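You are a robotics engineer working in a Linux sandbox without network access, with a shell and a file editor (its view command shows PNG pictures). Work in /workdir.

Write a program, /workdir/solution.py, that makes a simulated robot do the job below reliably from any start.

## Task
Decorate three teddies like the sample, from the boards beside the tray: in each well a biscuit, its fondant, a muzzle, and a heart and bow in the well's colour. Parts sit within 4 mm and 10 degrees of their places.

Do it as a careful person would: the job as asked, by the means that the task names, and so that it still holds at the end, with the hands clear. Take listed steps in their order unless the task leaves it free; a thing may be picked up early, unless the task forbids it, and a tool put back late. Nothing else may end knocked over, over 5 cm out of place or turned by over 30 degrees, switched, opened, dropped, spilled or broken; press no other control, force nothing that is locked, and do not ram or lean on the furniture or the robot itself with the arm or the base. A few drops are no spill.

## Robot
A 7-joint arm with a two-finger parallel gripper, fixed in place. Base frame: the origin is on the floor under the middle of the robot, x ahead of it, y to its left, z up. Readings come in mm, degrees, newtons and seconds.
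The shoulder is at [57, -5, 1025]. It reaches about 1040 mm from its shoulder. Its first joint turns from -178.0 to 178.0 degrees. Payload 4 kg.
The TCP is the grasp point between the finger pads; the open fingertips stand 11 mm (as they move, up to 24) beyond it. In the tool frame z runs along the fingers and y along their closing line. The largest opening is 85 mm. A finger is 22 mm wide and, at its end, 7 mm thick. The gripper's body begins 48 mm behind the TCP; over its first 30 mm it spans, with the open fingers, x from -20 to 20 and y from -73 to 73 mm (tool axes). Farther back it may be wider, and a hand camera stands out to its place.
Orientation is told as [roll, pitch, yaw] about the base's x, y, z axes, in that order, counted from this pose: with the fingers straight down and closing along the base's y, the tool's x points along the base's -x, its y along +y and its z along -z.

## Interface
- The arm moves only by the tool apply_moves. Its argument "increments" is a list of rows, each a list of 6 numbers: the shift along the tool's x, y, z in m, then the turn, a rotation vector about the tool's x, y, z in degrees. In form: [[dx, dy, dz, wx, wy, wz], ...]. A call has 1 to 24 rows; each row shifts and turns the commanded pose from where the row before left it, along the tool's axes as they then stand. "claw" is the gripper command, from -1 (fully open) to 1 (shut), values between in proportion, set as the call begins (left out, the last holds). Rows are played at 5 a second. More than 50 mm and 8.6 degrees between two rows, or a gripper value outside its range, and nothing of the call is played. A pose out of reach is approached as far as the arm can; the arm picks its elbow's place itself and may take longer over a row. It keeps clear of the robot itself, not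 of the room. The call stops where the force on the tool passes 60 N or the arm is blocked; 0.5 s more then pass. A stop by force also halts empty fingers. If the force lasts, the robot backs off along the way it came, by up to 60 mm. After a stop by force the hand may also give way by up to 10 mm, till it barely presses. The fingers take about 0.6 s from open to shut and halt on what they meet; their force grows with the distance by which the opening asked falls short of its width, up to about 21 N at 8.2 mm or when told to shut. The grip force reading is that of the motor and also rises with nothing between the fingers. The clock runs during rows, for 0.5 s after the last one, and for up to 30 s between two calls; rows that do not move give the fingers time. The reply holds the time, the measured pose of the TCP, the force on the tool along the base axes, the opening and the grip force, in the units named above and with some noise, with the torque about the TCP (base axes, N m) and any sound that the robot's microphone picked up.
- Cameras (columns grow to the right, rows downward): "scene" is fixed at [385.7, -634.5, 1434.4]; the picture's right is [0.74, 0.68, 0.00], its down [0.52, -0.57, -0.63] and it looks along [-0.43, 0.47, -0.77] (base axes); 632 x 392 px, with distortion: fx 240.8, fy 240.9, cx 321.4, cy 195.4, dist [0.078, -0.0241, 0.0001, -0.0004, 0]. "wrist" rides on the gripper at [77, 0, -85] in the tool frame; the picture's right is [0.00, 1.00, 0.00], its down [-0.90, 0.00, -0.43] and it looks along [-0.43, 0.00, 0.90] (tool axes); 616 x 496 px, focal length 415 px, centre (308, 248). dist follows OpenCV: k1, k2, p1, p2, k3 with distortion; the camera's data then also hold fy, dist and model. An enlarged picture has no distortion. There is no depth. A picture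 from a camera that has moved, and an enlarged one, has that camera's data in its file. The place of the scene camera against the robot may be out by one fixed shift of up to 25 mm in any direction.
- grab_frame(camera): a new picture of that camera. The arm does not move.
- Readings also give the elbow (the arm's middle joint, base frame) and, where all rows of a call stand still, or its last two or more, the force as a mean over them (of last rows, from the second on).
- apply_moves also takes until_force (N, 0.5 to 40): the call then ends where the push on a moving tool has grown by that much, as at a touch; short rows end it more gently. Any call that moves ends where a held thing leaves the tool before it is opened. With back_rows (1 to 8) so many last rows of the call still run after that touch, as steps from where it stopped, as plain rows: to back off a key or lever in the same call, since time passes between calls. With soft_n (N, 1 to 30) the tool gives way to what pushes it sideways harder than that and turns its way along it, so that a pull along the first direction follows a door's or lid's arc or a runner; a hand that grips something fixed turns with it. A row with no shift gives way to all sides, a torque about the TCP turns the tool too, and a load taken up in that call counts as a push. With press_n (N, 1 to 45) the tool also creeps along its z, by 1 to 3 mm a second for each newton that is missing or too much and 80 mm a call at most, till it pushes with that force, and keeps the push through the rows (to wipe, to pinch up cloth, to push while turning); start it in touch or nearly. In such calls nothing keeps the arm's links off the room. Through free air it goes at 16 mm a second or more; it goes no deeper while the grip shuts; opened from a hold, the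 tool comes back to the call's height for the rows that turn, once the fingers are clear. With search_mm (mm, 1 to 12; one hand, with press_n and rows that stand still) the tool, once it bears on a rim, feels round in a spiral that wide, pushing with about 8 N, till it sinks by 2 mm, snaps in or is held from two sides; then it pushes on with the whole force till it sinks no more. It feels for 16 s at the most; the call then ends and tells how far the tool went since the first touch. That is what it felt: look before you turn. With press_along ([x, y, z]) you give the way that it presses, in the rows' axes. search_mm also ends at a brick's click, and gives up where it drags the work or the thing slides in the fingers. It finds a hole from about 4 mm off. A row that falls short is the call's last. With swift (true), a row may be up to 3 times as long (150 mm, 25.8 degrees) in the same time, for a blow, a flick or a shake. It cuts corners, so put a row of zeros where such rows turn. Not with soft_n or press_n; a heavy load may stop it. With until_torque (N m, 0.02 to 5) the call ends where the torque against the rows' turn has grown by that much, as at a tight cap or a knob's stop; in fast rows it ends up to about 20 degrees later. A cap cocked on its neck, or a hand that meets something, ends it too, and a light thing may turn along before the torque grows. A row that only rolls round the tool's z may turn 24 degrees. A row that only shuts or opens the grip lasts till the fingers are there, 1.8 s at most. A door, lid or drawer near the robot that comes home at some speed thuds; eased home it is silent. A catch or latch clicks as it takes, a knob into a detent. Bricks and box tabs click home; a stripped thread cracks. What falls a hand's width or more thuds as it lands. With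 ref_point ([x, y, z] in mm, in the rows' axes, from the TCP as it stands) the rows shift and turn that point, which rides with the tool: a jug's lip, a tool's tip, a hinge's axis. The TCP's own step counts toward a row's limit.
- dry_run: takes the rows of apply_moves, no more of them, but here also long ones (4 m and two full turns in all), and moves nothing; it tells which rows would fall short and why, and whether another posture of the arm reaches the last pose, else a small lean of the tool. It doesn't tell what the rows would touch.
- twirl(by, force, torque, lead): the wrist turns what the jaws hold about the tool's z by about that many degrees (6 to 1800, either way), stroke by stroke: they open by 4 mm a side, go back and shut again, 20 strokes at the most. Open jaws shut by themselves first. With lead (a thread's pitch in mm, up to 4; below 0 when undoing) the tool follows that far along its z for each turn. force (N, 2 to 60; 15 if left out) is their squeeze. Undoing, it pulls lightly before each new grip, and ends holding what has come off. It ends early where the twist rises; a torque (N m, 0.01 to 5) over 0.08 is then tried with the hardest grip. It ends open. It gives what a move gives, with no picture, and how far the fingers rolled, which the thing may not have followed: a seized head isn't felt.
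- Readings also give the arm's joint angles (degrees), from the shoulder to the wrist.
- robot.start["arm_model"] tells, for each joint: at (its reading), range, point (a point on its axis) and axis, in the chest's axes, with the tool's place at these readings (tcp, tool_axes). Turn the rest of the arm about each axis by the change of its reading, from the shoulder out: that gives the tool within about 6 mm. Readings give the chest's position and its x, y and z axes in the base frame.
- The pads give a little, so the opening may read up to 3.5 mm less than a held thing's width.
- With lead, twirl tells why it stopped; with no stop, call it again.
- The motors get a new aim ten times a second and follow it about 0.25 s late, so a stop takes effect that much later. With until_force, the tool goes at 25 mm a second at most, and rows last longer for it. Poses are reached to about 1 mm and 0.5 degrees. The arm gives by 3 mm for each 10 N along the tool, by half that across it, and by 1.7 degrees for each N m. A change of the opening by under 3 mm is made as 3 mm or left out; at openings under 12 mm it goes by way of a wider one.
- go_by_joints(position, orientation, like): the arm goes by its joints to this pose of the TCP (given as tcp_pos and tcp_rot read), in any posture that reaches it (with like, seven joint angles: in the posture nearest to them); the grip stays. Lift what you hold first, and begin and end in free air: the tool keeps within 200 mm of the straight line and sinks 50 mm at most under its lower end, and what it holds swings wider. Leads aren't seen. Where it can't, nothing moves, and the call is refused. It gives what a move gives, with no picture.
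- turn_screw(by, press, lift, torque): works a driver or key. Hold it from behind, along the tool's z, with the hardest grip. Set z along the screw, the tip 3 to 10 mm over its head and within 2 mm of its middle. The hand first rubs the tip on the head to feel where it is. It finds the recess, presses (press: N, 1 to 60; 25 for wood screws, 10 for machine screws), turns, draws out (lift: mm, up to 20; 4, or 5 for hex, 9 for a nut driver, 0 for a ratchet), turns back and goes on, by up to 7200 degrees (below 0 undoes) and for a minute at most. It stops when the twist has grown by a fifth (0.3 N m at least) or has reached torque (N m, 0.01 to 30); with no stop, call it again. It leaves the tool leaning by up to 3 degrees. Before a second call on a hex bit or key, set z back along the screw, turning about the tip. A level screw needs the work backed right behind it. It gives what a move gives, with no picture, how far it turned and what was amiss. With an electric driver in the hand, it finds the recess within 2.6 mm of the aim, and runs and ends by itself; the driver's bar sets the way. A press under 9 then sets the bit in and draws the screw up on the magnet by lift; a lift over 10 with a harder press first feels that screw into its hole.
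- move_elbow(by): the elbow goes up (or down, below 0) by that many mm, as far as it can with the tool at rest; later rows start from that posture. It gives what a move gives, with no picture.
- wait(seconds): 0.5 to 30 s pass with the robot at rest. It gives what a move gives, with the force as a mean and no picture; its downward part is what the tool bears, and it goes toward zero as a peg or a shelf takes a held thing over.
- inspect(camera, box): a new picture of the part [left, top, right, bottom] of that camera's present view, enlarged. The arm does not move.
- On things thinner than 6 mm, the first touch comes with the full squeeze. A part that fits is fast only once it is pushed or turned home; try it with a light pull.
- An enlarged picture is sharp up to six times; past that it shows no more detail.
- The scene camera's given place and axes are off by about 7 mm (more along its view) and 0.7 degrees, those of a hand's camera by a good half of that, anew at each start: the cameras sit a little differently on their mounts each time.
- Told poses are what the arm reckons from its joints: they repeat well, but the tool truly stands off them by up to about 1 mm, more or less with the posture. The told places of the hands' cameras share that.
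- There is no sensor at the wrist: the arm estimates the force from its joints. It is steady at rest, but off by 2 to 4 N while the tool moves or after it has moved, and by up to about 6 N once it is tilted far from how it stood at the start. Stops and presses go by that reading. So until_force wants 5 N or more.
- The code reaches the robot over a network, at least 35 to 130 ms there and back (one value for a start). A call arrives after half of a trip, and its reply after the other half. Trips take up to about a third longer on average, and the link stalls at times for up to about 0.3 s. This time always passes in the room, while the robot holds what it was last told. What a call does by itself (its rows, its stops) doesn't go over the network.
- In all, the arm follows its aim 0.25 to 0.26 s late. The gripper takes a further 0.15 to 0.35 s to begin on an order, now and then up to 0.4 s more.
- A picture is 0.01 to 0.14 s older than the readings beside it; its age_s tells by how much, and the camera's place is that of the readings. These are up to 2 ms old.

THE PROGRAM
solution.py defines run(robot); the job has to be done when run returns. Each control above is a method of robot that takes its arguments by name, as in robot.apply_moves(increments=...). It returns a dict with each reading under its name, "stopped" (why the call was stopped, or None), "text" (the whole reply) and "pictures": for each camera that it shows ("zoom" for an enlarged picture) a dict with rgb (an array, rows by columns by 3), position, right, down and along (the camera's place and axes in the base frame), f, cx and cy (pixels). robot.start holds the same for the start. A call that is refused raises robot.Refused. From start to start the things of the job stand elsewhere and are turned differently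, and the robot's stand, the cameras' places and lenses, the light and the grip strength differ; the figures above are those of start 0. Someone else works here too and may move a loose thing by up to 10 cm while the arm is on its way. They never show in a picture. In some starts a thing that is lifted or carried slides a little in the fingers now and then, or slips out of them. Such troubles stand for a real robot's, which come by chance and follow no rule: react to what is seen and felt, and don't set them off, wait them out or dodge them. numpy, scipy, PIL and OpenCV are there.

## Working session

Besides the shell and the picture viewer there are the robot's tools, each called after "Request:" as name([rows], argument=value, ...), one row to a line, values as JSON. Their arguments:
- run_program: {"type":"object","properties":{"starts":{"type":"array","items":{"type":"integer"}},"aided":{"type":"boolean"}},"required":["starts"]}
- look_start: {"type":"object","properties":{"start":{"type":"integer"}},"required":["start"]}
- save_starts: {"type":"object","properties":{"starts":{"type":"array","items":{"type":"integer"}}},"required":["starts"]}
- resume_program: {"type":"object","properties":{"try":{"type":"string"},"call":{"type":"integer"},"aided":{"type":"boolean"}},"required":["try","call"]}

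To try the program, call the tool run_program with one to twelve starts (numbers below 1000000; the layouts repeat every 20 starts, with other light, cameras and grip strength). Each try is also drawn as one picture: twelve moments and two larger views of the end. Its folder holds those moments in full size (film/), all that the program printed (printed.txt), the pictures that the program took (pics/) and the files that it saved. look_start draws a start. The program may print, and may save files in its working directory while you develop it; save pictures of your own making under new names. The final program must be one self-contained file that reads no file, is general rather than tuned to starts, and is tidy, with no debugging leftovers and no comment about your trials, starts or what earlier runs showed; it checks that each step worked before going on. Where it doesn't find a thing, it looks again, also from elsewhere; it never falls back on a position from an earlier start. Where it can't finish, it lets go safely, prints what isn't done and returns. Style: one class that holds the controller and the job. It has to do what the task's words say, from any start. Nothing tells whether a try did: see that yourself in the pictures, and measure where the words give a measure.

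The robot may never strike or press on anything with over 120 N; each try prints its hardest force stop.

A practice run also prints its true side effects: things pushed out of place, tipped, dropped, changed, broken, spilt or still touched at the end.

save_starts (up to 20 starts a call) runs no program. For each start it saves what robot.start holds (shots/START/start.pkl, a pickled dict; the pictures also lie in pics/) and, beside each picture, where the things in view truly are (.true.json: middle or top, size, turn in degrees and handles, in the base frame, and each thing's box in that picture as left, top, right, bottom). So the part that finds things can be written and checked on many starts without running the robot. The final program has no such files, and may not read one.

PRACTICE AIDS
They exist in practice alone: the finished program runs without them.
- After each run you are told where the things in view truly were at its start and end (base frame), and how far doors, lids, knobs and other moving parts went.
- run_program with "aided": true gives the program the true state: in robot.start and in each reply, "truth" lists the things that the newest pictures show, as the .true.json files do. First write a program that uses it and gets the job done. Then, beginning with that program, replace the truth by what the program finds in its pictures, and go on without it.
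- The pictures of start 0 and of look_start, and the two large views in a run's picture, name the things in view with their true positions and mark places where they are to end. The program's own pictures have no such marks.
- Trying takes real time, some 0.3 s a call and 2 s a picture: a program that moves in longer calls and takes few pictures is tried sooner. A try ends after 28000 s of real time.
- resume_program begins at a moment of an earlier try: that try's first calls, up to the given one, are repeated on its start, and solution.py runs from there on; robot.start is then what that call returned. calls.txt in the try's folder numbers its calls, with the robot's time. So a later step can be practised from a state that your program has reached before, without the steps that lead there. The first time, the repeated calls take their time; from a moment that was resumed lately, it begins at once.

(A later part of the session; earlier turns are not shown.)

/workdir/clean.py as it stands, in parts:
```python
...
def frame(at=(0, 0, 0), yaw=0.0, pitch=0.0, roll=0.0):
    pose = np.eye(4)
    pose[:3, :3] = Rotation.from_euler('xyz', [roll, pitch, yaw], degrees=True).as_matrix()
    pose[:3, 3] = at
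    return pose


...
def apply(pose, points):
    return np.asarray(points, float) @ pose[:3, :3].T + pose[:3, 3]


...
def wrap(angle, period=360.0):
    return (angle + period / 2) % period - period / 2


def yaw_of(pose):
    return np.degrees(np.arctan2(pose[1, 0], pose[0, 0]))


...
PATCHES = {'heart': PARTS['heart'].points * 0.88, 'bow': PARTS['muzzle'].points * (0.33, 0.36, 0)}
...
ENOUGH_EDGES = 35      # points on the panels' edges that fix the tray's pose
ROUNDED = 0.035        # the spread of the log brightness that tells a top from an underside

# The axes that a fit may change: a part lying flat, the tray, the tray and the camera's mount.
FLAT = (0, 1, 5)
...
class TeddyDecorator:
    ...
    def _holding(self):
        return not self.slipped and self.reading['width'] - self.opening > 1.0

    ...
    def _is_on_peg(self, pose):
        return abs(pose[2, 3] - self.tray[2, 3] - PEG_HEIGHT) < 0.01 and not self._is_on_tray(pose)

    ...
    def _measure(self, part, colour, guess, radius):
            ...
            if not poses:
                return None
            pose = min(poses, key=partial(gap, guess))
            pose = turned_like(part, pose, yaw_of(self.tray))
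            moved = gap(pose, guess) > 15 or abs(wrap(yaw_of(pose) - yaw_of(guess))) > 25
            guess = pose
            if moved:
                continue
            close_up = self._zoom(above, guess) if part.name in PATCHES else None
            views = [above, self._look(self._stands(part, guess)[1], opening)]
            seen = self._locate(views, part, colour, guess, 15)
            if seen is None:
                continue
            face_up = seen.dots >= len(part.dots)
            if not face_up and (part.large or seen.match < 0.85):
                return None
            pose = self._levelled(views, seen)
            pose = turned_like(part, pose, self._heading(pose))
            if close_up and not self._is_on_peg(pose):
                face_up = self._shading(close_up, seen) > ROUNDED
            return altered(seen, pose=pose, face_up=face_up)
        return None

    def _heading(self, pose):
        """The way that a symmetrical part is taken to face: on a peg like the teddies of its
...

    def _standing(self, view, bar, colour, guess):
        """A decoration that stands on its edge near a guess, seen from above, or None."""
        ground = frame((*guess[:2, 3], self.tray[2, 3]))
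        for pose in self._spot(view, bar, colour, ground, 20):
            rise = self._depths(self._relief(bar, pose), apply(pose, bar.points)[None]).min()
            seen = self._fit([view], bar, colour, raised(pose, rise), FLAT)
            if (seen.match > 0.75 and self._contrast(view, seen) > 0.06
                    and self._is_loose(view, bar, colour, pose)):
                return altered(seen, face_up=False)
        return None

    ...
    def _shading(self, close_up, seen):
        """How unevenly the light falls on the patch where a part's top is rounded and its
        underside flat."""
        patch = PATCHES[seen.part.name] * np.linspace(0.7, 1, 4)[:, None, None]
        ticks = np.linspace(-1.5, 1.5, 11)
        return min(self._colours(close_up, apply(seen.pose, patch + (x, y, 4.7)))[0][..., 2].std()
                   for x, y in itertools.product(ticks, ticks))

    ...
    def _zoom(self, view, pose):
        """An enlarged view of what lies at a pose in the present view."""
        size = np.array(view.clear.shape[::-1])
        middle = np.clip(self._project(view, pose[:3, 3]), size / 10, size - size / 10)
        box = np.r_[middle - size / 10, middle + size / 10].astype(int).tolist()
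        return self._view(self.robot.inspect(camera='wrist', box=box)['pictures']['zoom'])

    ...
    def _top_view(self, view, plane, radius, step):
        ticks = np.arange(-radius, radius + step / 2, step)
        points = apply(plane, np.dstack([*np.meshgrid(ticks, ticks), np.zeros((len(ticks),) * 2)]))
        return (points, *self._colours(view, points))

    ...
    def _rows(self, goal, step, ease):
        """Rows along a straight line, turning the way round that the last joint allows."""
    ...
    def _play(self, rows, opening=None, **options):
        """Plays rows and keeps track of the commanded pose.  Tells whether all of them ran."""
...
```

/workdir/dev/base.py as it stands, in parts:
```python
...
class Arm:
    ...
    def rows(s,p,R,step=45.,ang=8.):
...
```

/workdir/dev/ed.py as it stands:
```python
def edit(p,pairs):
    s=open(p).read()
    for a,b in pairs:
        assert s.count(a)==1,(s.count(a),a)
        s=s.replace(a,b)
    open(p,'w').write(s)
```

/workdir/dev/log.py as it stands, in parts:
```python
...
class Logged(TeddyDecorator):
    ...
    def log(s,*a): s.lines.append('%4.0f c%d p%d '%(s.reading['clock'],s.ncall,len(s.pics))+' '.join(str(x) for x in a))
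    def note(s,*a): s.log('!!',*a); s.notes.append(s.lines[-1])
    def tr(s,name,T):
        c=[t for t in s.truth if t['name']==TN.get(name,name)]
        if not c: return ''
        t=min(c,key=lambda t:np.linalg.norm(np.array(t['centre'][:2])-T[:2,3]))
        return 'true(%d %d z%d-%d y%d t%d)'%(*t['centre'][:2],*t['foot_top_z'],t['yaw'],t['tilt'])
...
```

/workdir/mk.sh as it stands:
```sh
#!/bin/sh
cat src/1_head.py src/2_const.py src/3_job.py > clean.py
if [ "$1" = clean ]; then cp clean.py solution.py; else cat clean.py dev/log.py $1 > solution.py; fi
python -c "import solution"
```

View /workdir/pics/a.png

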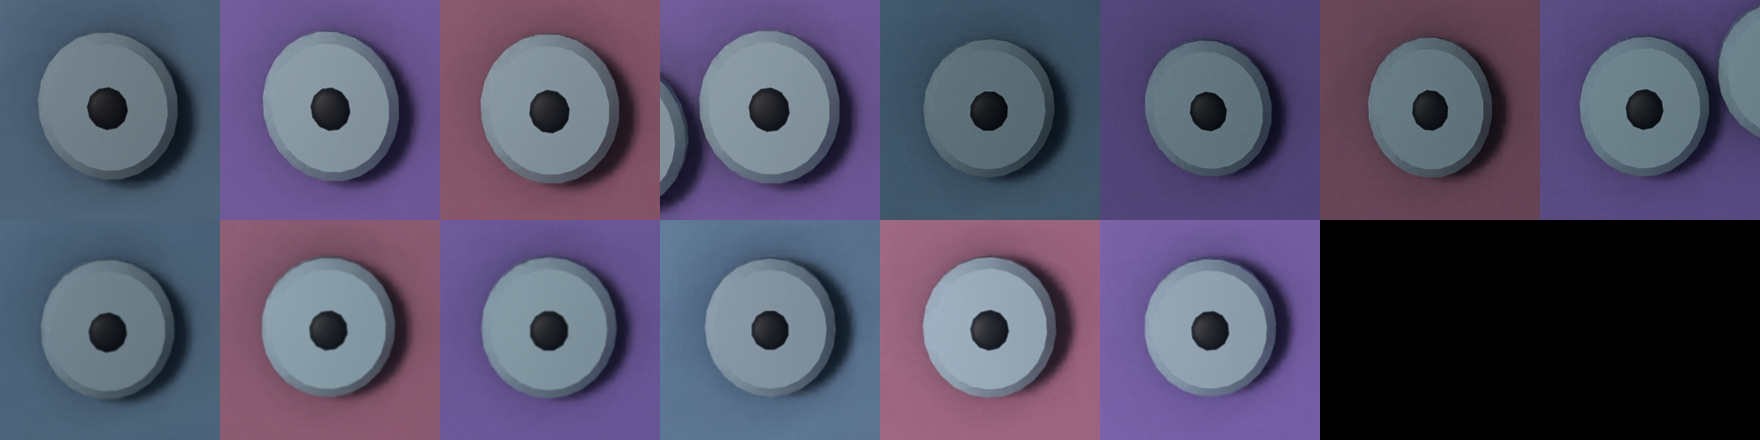

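```bash
cd /workdir && cat > /tmp/e.py <<'EOF'
import sys; sys.path.insert(0,'dev')
from ed import edit
edit('src/3_job.py',[
("            close_up = self._zoom(above, guess) if part.name in PATCHES else None\n",
 "            close_up = None if part.large else self._zoom(above, guess)\n"),
("""            if close_up and not self._is_on_peg(pose):
                face_up = self._shading(close_up, seen) > ROUNDED
""","""            if close_up and not self._is_on_peg(pose):
                if part.name in PATCHES:
                    face_up = self._shading(close_up, seen) > ROUNDED
                elif face_up:
                    pose = pose @ frame(yaw=self._nose_turn(close_up, pose @ frame(part.dots[0])))
"""),
("""    def _standing(self, view, bar, colour, guess):
""","""    def _nose_turn(self, close_up, nose):
        \"\"\"How far a muzzle is turned, which shows only if its first grip has left it oval.\"\"\"
        points, colours, _ = self._top_view(close_up, nose, 3.6, 0.05)
        light = np.exp(colours[..., 2])
        dark = apply(np.linalg.inv(nose), points[light <= np.percentile(light, (10, 70)).mean()])
        (narrow, wide), ((x, _), (y, _)) = np.linalg.eigh(np.cov(dark[:, :2].T))
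        return wrap(np.degrees(np.arctan2(y, x)), 180) if narrow < OVAL ** 2 * wide else 0

    def _standing(self, view, bar, colour, guess):
"""),
])
edit('src/2_const.py',[
("ROUNDED = 0.035        # the spread of the log brightness that tells a top from an underside\n",
 "ROUNDED = 0.035        # the spread of the log brightness that tells a top from an underside\nOVAL = 0.988           # the ratio of width to length under which a nose is no longer round\n")])
EOF
python /tmp/e.py && cat > dev/dropm.py <<'EOF'
class X(Logged):
    """Lets go of each muzzle once on its way; stops after the muzzles."""
    dropped=None
    def _fill(s,well,part):
        if s.dropped is None: s.dropped=set(); s.rng=np.random.default_rng(int(time.time()))
        if part.name in('heart','bow'): return
        s.key=(well,part.name); super()._fill(well,part)
    def _missing(s): return [m for m in super()._missing() if m[:3] not in('hea','bow')]
    def _nose_turn(s,z,nose):
        r=super()._nose_turn(z,nose); s.log('  nose %.1f -> %.1f'%(r,yaw_of(nose)+r),s.tr('muzzle',nose)); return r
    def _move(s,goal,opening=None,step=45.0,careful=False):
        if careful and step==25 and s.key[1]=='muzzle' and s.key not in s.dropped and s._holding():
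            s.dropped.add(s.key); rows=s._rows(goal@frame(yaw=s.rng.uniform(-40,40)),step,True); k=int(s.rng.integers(1,len(rows)-2))
            if s._play(rows[:k]) :
                s._play(rows[k:k+4],s.opening+12); s.slipped=True; s.note('DROP',s.key)
            return False
        return super()._move(goal,opening,step,careful)
    def score(s): pass
Logged=X
EOF
./mk.sh dev/dropm.py; awk 'length>100' clean.py
```

```text
(no output)
```

Request:
run_program(starts=[317,160,163,174], aided=true)

```text
start 317: the program ran to its end; ended at 407 s after 298 calls; force stops 0; side effects: none; picture: runs/048_start317/film.png
truly, at the start (base frame, mm): teddy tray middle [480.0, 474.0, 754.0], turned -48.0 degrees; bare teddy biscuit middle [229.0, 755.0, 765.0], turned -48.0 degrees; fondant teddy cover middle [649.0, 315.0, 764.0], turned -38.0 degrees; tummy heart middle [711.0, 163.0, 764.0], turned -38.0 degrees; sugar bow middle [598.0, 213.0, 765.0], turned -38.0 degrees; bare teddy biscuit middle [284.0, 694.0, 765.0], turned -48.0 degrees; fondant teddy cover middle [714.0, 264.0, 764.0], turned -38.0 degrees; tummy heart middle [584.0, 261.0, 764.0], turned -38.0 degrees; sugar bow middle [661.0, 164.0, 765.0], turned -38.0 degrees; bare teddy biscuit middle [339.0, 634.0, 765.0], turned -48.0 degrees; fondant teddy cover middle [778.0, 214.0, 764.0], turned -38.0 degrees; tummy heart middle [647.0, 212.0, 764.0], turned -38.0 degrees; sugar bow middle [724.0, 114.0, 764.0], turned -38.0 degrees; drying board middle [682.0, 223.0, 756.0], turned -38.0 degrees; rolling pin middle [678.0, 522.0, 763.0], turned 170.0 degrees
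truly, at the end (base frame, mm): teddy tray middle [481.0, 475.0, 754.0], turned -49.0 degrees; bare teddy biscuit middle [428.0, 544.0, 758.0], turned -49.0 degrees; fondant teddy cover middle [427.0, 546.0, 763.0], turned -49.0 degrees; sugar muzzle middle [433.0, 548.0, 767.0], turned -49.0 degrees; tummy heart middle [711.0, 163.0, 764.0], turned -38.0 degrees; sugar bow middle [598.0, 213.0, 765.0], turned -38.0 degrees; bare teddy biscuit middle [483.0, 478.0, 758.0], turned -48.0 degrees; fondant teddy cover middle [484.0, 479.0, 763.0], turned -49.0 degrees; sugar muzzle middle [489.0, 482.0, 767.0], turned -44.0 degrees; tummy heart middle [584.0, 261.0, 764.0], turned -38.0 degrees; sugar bow middle [661.0, 164.0, 765.0], turned -38.0 degrees; bare teddy biscuit middle [541.0, 414.0, 758.0], turned -49.0 degrees; fondant teddy cover middle [542.0, 413.0, 763.0], turned -49.0 degrees; sugar muzzle middle [546.0, 417.0, 767.0], turned -47.0 degrees; tummy heart middle [648.0, 212.0, 764.0], turned -38.0 degrees; sugar bow middle [724.0, 114.0, 764.0], turned -38.0 degrees
truly, parts that move: kitchen scale tare button slides from 0 (shut) to 2 (open) mm: -0 at the start, -0 to -0 on the way, -0 at the end
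All three teddies are decorated.
cpu 34 pics 80 notes 7 slips 0

start 160: the program ran to its end; ended at 563 s after 420 calls; force stops 0; side effects: none; picture: runs/048_start160/film.png
truly, at the start (base frame, mm): teddy tray middle [463.0, 505.0, 754.0], turned -38.0 degrees; bare teddy biscuit middle [195.0, 785.0, 765.0], turned -45.0 degrees; fondant teddy cover middle [612.0, 364.0, 764.0], turned -43.0 degrees; tummy heart middle [661.0, 208.0, 764.0], turned -43.0 degrees; sugar bow middle [553.0, 267.0, 765.0], turned -43.0 degrees; bare teddy biscuit middle [253.0, 727.0, 765.0], turned -45.0 degrees; fondant teddy cover middle [673.0, 309.0, 764.0], turned -43.0 degrees; tummy heart middle [544.0, 316.0, 764.0], turned -43.0 degrees; sugar bow middle [612.0, 213.0, 765.0], turned -43.0 degrees; bare teddy biscuit middle [311.0, 669.0, 765.0], turned -45.0 degrees; fondant teddy cover middle [733.0, 253.0, 764.0], turned -43.0 degrees; tummy heart middle [602.0, 262.0, 764.0], turned -43.0 degrees; sugar bow middle [671.0, 159.0, 764.0], turned -43.0 degrees; drying board middle [638.0, 271.0, 756.0], turned -43.0 degrees
truly, at the end (base frame, mm): teddy tray middle [462.0, 505.0, 754.0], turned -38.0 degrees; bare teddy biscuit middle [397.0, 562.0, 758.0], turned -38.0 degrees; fondant teddy cover middle [397.0, 562.0, 763.0], turned -37.0 degrees; sugar muzzle middle [401.0, 567.0, 767.0], turned -47.0 degrees; tummy heart middle [661.0, 208.0, 764.0], turned -43.0 degrees; sugar bow middle [553.0, 267.0, 765.0], turned -43.0 degrees; bare teddy biscuit middle [464.0, 509.0, 758.0], turned -38.0 degrees; fondant teddy cover middle [464.0, 510.0, 763.0], turned -37.0 degrees; sugar muzzle middle [468.0, 515.0, 767.0], turned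 130.0 degrees; tummy heart middle [544.0, 316.0, 764.0], turned -43.0 degrees; sugar bow middle [612.0, 213.0, 765.0], turned -43.0 degrees; bare teddy biscuit middle [532.0, 456.0, 758.0], turned -38.0 degrees; fondant teddy cover middle [532.0, 456.0, 763.0], turned -38.0 degrees; sugar muzzle middle [536.0, 462.0, 767.0], turned -35.0 degrees; tummy heart middle [602.0, 262.0, 764.0], turned -43.0 degrees; sugar bow middle [671.0, 159.0, 764.0], turned -43.0 degrees
truly, parts that move: kitchen scale tare button slides from 0 (shut) to 2 (open) mm: -0 at the start, -0 to -0 on the way, -0 at the end
All three teddies are decorated.
cpu 38 pics 101 notes 19 slips 2

start 163: the program ran to its end; ended at 483 s after 350 calls; force stops 0; side effects: none; picture: runs/048_start163/film.png
truly, at the start (base frame, mm): teddy tray middle [389.0, 408.0, 754.0], turned -47.0 degrees; bare teddy biscuit middle [144.0, 705.0, 765.0], turned -52.0 degrees; fondant teddy cover middle [553.0, 265.0, 764.0], turned -39.0 degrees; tummy heart middle [611.0, 112.0, 764.0], turned -39.0 degrees; sugar bow middle [499.0, 165.0, 765.0], turned -39.0 degrees; bare teddy biscuit middle [195.0, 641.0, 765.0], turned -52.0 degrees; fondant teddy cover middle [617.0, 213.0, 764.0], turned -39.0 degrees; tummy heart middle [487.0, 213.0, 764.0], turned -39.0 degrees; sugar bow middle [561.0, 114.0, 765.0], turned -39.0 degrees; bare teddy biscuit middle [246.0, 577.0, 765.0], turned -52.0 degrees; fondant teddy cover middle [680.0, 161.0, 764.0], turned -39.0 degrees; tummy heart middle [549.0, 163.0, 764.0], turned -39.0 degrees; sugar bow middle [623.0, 63.0, 764.0], turned -39.0 degrees; drying board middle [584.0, 173.0, 756.0], turned -39.0 degrees; rolling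 pin middle [608.0, 452.0, 763.0], turned 170.0 degrees; kitchen scale tare button middle [786.0, 188.0, 769.0], slid to -0.0 (shut 0.0, open 2.0)
truly, at the end (base frame, mm): teddy tray middle [390.0, 408.0, 754.0], turned -47.0 degrees; bare teddy biscuit middle [334.0, 474.0, 758.0], turned -47.0 degrees; fondant teddy cover middle [334.0, 474.0, 763.0], turned -48.0 degrees; sugar muzzle middle [339.0, 478.0, 767.0], turned 132.0 degrees; tummy heart middle [611.0, 112.0, 764.0], turned -39.0 degrees; sugar bow middle [499.0, 165.0, 765.0], turned -39.0 degrees; bare teddy biscuit middle [392.0, 411.0, 758.0], turned -47.0 degrees; fondant teddy cover middle [393.0, 410.0, 763.0], turned -47.0 degrees; sugar muzzle middle [398.0, 416.0, 767.0], turned -47.0 degrees; tummy heart middle [487.0, 213.0, 764.0], turned -39.0 degrees; sugar bow middle [561.0, 114.0, 765.0], turned -39.0 degrees; bare teddy biscuit middle [451.0, 349.0, 758.0], turned -47.0 degrees; fondant teddy cover middle [451.0, 349.0, 763.0], turned -47.0 degrees; sugar muzzle middle [456.0, 353.0, 767.0], turned -45.0 degrees; tummy heart middle [549.0, 163.0, 764.0], turned -39.0 degrees; sugar bow middle [623.0, 63.0, 764.0], turned -39.0 degrees
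truly, parts that move: kitchen scale tare button slides from 0 (shut) to 2 (open) mm: -0 at the start, -0 to -0 on the way, -0 at the end
All three teddies are decorated.
cpu 35 pics 87 notes 10 slips 0

start 174: the program ran to its end; ended at 644 s after 471 calls; force stops 0; side effects: none; picture: runs/048_start174/film.png
truly, at the start (base frame, mm): teddy tray middle [469.0, 395.0, 754.0], turned -62.0 degrees; bare teddy biscuit middle [212.0, 701.0, 765.0], turned -51.0 degrees; fondant teddy cover middle [640.0, 250.0, 764.0], turned -41.0 degrees; tummy heart middle [694.0, 95.0, 764.0], turned -41.0 degrees; sugar bow middle [584.0, 151.0, 765.0], turned -41.0 degrees; bare teddy biscuit middle [264.0, 637.0, 765.0], turned -51.0 degrees; fondant teddy cover middle [702.0, 196.0, 764.0], turned -41.0 degrees; tummy heart middle [573.0, 199.0, 764.0], turned -41.0 degrees; sugar bow middle [645.0, 98.0, 765.0], turned -41.0 degrees; bare teddy biscuit middle [317.0, 574.0, 765.0], turned -51.0 degrees; fondant teddy cover middle [765.0, 143.0, 764.0], turned -41.0 degrees; tummy heart middle [634.0, 147.0, 764.0], turned -41.0 degrees; sugar bow middle [705.0, 46.0, 764.0], turned -41.0 degrees; drying board middle [668.0, 157.0, 756.0], turned -41.0 degrees; rolling pin middle [679.0, 451.0, 763.0], turned 170.0 degrees
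truly, at the end (base frame, mm): teddy tray middle [469.0, 395.0, 754.0], turned -62.0 degrees; bare teddy biscuit middle [432.0, 473.0, 758.0], turned -62.0 degrees; fondant teddy cover middle [432.0, 473.0, 763.0], turned -61.0 degrees; sugar muzzle middle [436.0, 475.0, 767.0], turned -47.0 degrees; sugar bow middle [584.0, 151.0, 765.0], turned -41.0 degrees; bare teddy biscuit middle [473.0, 397.0, 758.0], turned -61.0 degrees; fondant teddy cover middle [473.0, 398.0, 763.0], turned -61.0 degrees; sugar muzzle middle [478.0, 400.0, 767.0], turned 134.0 degrees; tummy heart middle [573.0, 199.0, 764.0], turned -41.0 degrees; bare teddy biscuit middle [513.0, 322.0, 758.0], turned -62.0 degrees; fondant teddy cover middle [513.0, 322.0, 763.0], turned -62.0 degrees; sugar muzzle middle [519.0, 325.0, 767.0], turned -137.0 degrees; tummy heart middle [634.0, 147.0, 764.0], turned -41.0 degrees; rolling pin middle [679.0, 451.0, 763.0], turned 170.0 degrees; drying board middle [668.0, 157.0, 756.0], turned -41.0 degrees; fondant heart middle [740.0, 563.0, 759.0]
truly, parts that move: pink gift box lid turns from 0 (shut) to 125 (open) degrees: -0 at the start, -0 to -0 on the way, -0 at the end; kitchen scale tare button slides from 0 (shut) to 2 (open) mm: -0 at the start, -0 to -0 on the way, -0 at the end
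All three teddies are decorated.
cpu 41 pics 110 notes 20 slips 0
```

```bash
cd /workdir && for r in runs/048*; do echo $r; grep -h 'nose\|!!' $r/log.txt | cut -c1-125; done
```

```text
runs/048_start160
 255 c176 p46 !! DROP (2, 'muzzle')
 255 c176 p46 !!  put failed muzzle true(267 581 z755-760 y-46 t0)
 265 c187 p51   nose -11.4 -> -49.2 true(267 581 z755-760 y-46 t0)
 292 c206 p54   nose -21.5 -> -59.3 true(537 462 z764-769 y-35 t0)
 309 c218 p56 !! DROP (1, 'muzzle')
 309 c218 p56 !!  put failed muzzle true(420 535 z755-766 y-7 t153)
 318 c229 p61 !!  measure muzzle None (420.9 534.2 764.7 y-37.8 t0.0) true(420 535 z755-766 y-7 t153)   DOWN
 327 c235 p61 !!  pick failed muzzle true(420 534 z755-766 y-7 t154)
 333 c242 p64 !!  measure muzzle None (420.3 533.9 760.1 y-37.8 t0.0) true(420 534 z755-766 y-7 t154)   DOWN
 346 c251 p64 !!  pick failed muzzle true(419 535 z755-765 y-8 t156)
 351 c255 p66 !! tray moved 1.6 (461.7 504.8 755.7 y-37.7 t0.0) true(462 505 z750-759 y-38 t0)
 353 c258 p67 !!  measure muzzle None (419.2 533.9 759.5 y-37.7 t0.0) true(419 535 z755-765 y-8 t156)   DOWN
 367 c265 p68 !!   held muzzle [ 0. -0.  0.  0.] (401.7 438.4 776.3 y52.0 t0.2) true(401 438 z772-783 y82 t156) w 12.3
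 371 c267 p68 !! stop touch [401.6, 438.6, 781.3] 12.3
 374 c269 p68 !! TURN 2
 386 c276 p68 !! stop SLIP [401.6, 437.0, 786.9] 9.2
 407 c297 p76 !!  measure muzzle None (338.1 427.9 751.8 y-37.7 t0.0) true(338 429 z750-755 y159 t180)   DOWN
 420 c304 p77 !!   held muzzle [ 3.3 -2.4 -0.   0. ] (404.5 438.8 777.1 y52.2 t0.1) true(400 438 z775-780 y-112 t180) w 12.3
 429 c311 p77 !! TURN 2
 484 c351 p82   nose 83.3 -> 45.5 true(399 440 z750-755 y-144 t0)
 508 c367 p85   nose -3.8 -> -41.5 true(468 515 z764-769 y130 t0)
 522 c378 p87 !! stop SLIP [348.1, 588.5, 800.6] 9.2
 522 c378 p87 !!  put failed muzzle true(299 610 z755-760 y-46 t0)
 531 c389 p92   nose 0.0 -> -37.7 true(299 610 z755-760 y-46 t0)
 550 c405 p95   nose -4.0 -> -41.8 true(401 567 z764-769 y-47 t0)
runs/048_start163
 268 c180 p46 !! DROP (2, 'muzzle')
 268 c180 p46 !!  put failed muzzle true(402 382 z764-769 y-27 t0)
 277 c191 p51   nose 18.4 -> -28.3 true(402 382 z764-769 y-27 t0)
 296 c207 p54   nose 1.9 -> -44.9 true(456 353 z764-769 y-45 t0)
 298 c209 p55 !!  measure muzzle None None true(456 353 z764-769 y-45 t0)  
 315 c221 p57 !! DROP (1, 'muzzle')
 315 c221 p57 !!  put failed muzzle true(358 434 z755-760 y-71 t0)
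 324 c232 p62   nose -24.2 -> -71.0 true(358 434 z755-760 y-71 t0)
 349 c250 p65   nose -7.3 -> -54.0 true(398 416 z764-769 y-47 t0)
 364 c262 p67 !! DROP (0, 'muzzle')
 364 c262 p67 !!  put failed muzzle true(219 522 z755-760 y138 t180)
 374 c273 p72 !!  measure muzzle None (218.2 521.2 756.7 y-46.7 t0.0) true(219 522 z755-760 y138 t180)   DOWN
 387 c280 p73 !!   held muzzle [0. 0. 0. 0.] (321.7 347.9 777.1 y43.1 t0.2) true(322 349 z775-780 y-132 t180) w 12.5
 394 c284 p73 !! TURN 2
 444 c317 p78   nose 72.9 -> 26.2 true(317 354 z750-755 y-154 t0)
 470 c336 p81   nose -0.4 -> -47.2 true(339 478 z764-769 y132 t0)
runs/048_start174
 267 c182 p54 !! DROP (2, 'muzzle')
 267 c182 p54 !!  put failed muzzle true(277 456 z750-755 y116 t180)
 277 c193 p59 !!  measure muzzle None (276.1 455.6 752.0 y-61.5 t0.0) true(277 456 z750-755 y116 t180)   DOWN
 298 c207 p60 !! TURN 2
 349 c243 p65   nose 0.0 -> -61.6 true(382 366 z750-755 y-137 t0)
 368 c259 p68   nose 0.0 -> -61.6 true(519 325 z764-769 y-137 t0)
 383 c271 p70 !! DROP (1, 'muzzle')
 383 c271 p70 !!  put failed muzzle true(261 520 z753-770 y-147 t90)
 391 c279 p74 !!  measure muzzle None (260.8 519.9 755.4 y33.8 t0.0) true(261 520 z753-770 y-147 t90)   EDGE
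 391 c279 p74 !! DRAG
 397 c282 p74 !! stop touch [265.6, 520.1, 792.1] 0.0
 402 c285 p74 !!  pick failed muzzle true(271 516 z755-760 y179 t180)
 409 c292 p77 !!  measure muzzle None (270.3 516.0 756.6 y-61.6 t0.0) true(271 516 z755-760 y179 t180)   DOWN
 430 c305 p78 !! TURN 2
 481 c339 p83   nose 0.0 -> -61.6 true(382 371 z750-755 y135 t0)
 501 c358 p86   nose 0.0 -> -61.6 true(478 400 z764-769 y134 t0)
 516 c370 p88 !! DROP (0, 'muzzle')
 516 c370 p88 !!  put failed muzzle true(213 568 z753-770 y-40 t90)
 523 c378 p92 !!  measure muzzle None (212.2 567.7 755.4 y140.0 t0.0) true(213 568 z753-770 y-40 t90)   EDGE
 523 c378 p92 !! DRAG
 529 c381 p92 !! stop touch [211.9, 572.6, 792.4] 0.0
 534 c384 p92 !!  pick failed muzzle true(216 578 z755-760 y6 t180)
 540 c391 p95 !!  measure muzzle None (216.0 578.1 757.6 y-61.6 t0.0) true(216 578 z755-760 y6 t180)   DOWN
 561 c405 p96 !! TURN 2
 611 c438 p101   nose 0.0 -> -61.6 true(381 368 z750-755 y-47 t0)
 631 c457 p104   nose 0.0 -> -61.5 true(436 475 z764-769 y-47 t0)
runs/048_start317
 258 c173 p46 !! DROP (2, 'muzzle')
 258 c173 p46 !!  put failed muzzle true(294 552 z755-760 y-27 t0)
 268 c184 p51   nose 19.8 -> -28.7 true(294 552 z755-760 y-27 t0)
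 295 c202 p54   nose 33.9 -> -14.6 true(546 417 z764-769 y-46 t0)
 312 c214 p56 !! DROP (1, 'muzzle')
 312 c214 p56 !!  put failed muzzle true(445 504 z755-760 y-18 t0)
 321 c225 p61   nose 31.4 -> -17.0 true(445 504 z755-760 y-18 t0)
 334 c232 p62 !! tray moved 2.4 (481.3 475.4 755.4 y-49.1 t0.0) true(481 475 z750-759 y-49 t0)
 347 c244 p64   nose 28.0 -> -21.1 true(489 482 z764-770 y-44 t0)
 364 c256 p66 !! DROP (0, 'muzzle')
 364 c256 p66 !!  put failed muzzle true(426 552 z764-769 y-82 t0)
 373 c267 p71   nose -33.0 -> -82.0 true(426 552 z764-769 y-82 t0)
 394 c284 p74   nose -0.4 -> -49.4 true(433 548 z764-769 y-49 t0)
```

```bash
cd /workdir && ./mk.sh clean && wc -l solution.py && awk 'length>100' solution.py; diff good_046.py solution.py; grep -n 'truth\|pickle\|open(\|import time' solution.py; python -m pyflakes solution.py 2>/dev/null
```

```text
1281 solution.py
232a233
> OVAL = 0.988           # the ratio of width to length under which a nose is no longer round
907c908
<             close_up = self._zoom(above, guess) if part.name in PATCHES else None
---
>             close_up = None if part.large else self._zoom(above, guess)
918c919,922
<                 face_up = self._shading(close_up, seen) > ROUNDED
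---
>                 if part.name in PATCHES:
>                     face_up = self._shading(close_up, seen) > ROUNDED
>                 elif face_up:
>                     pose = pose @ frame(yaw=self._nose_turn(close_up, pose @ frame(part.dots[0])))
926a931,938
> 
>     def _nose_turn(self, close_up, nose):
>         """How far a muzzle is turned, which shows only if its first grip has left it oval."""
>         points, colours, _ = self._top_view(close_up, nose, 3.6, 0.05)
>         light = np.exp(colours[..., 2])
>         dark = apply(np.linalg.inv(nose), points[light <= np.percentile(light, (10, 70)).mean()])
>         (narrow, wide), ((x, _), (y, _)) = np.linalg.eigh(np.cov(dark[:, :2].T))
>         return wrap(np.degrees(np.arctan2(y, x)), 180) if narrow < OVAL ** 2 * wide else 0
```

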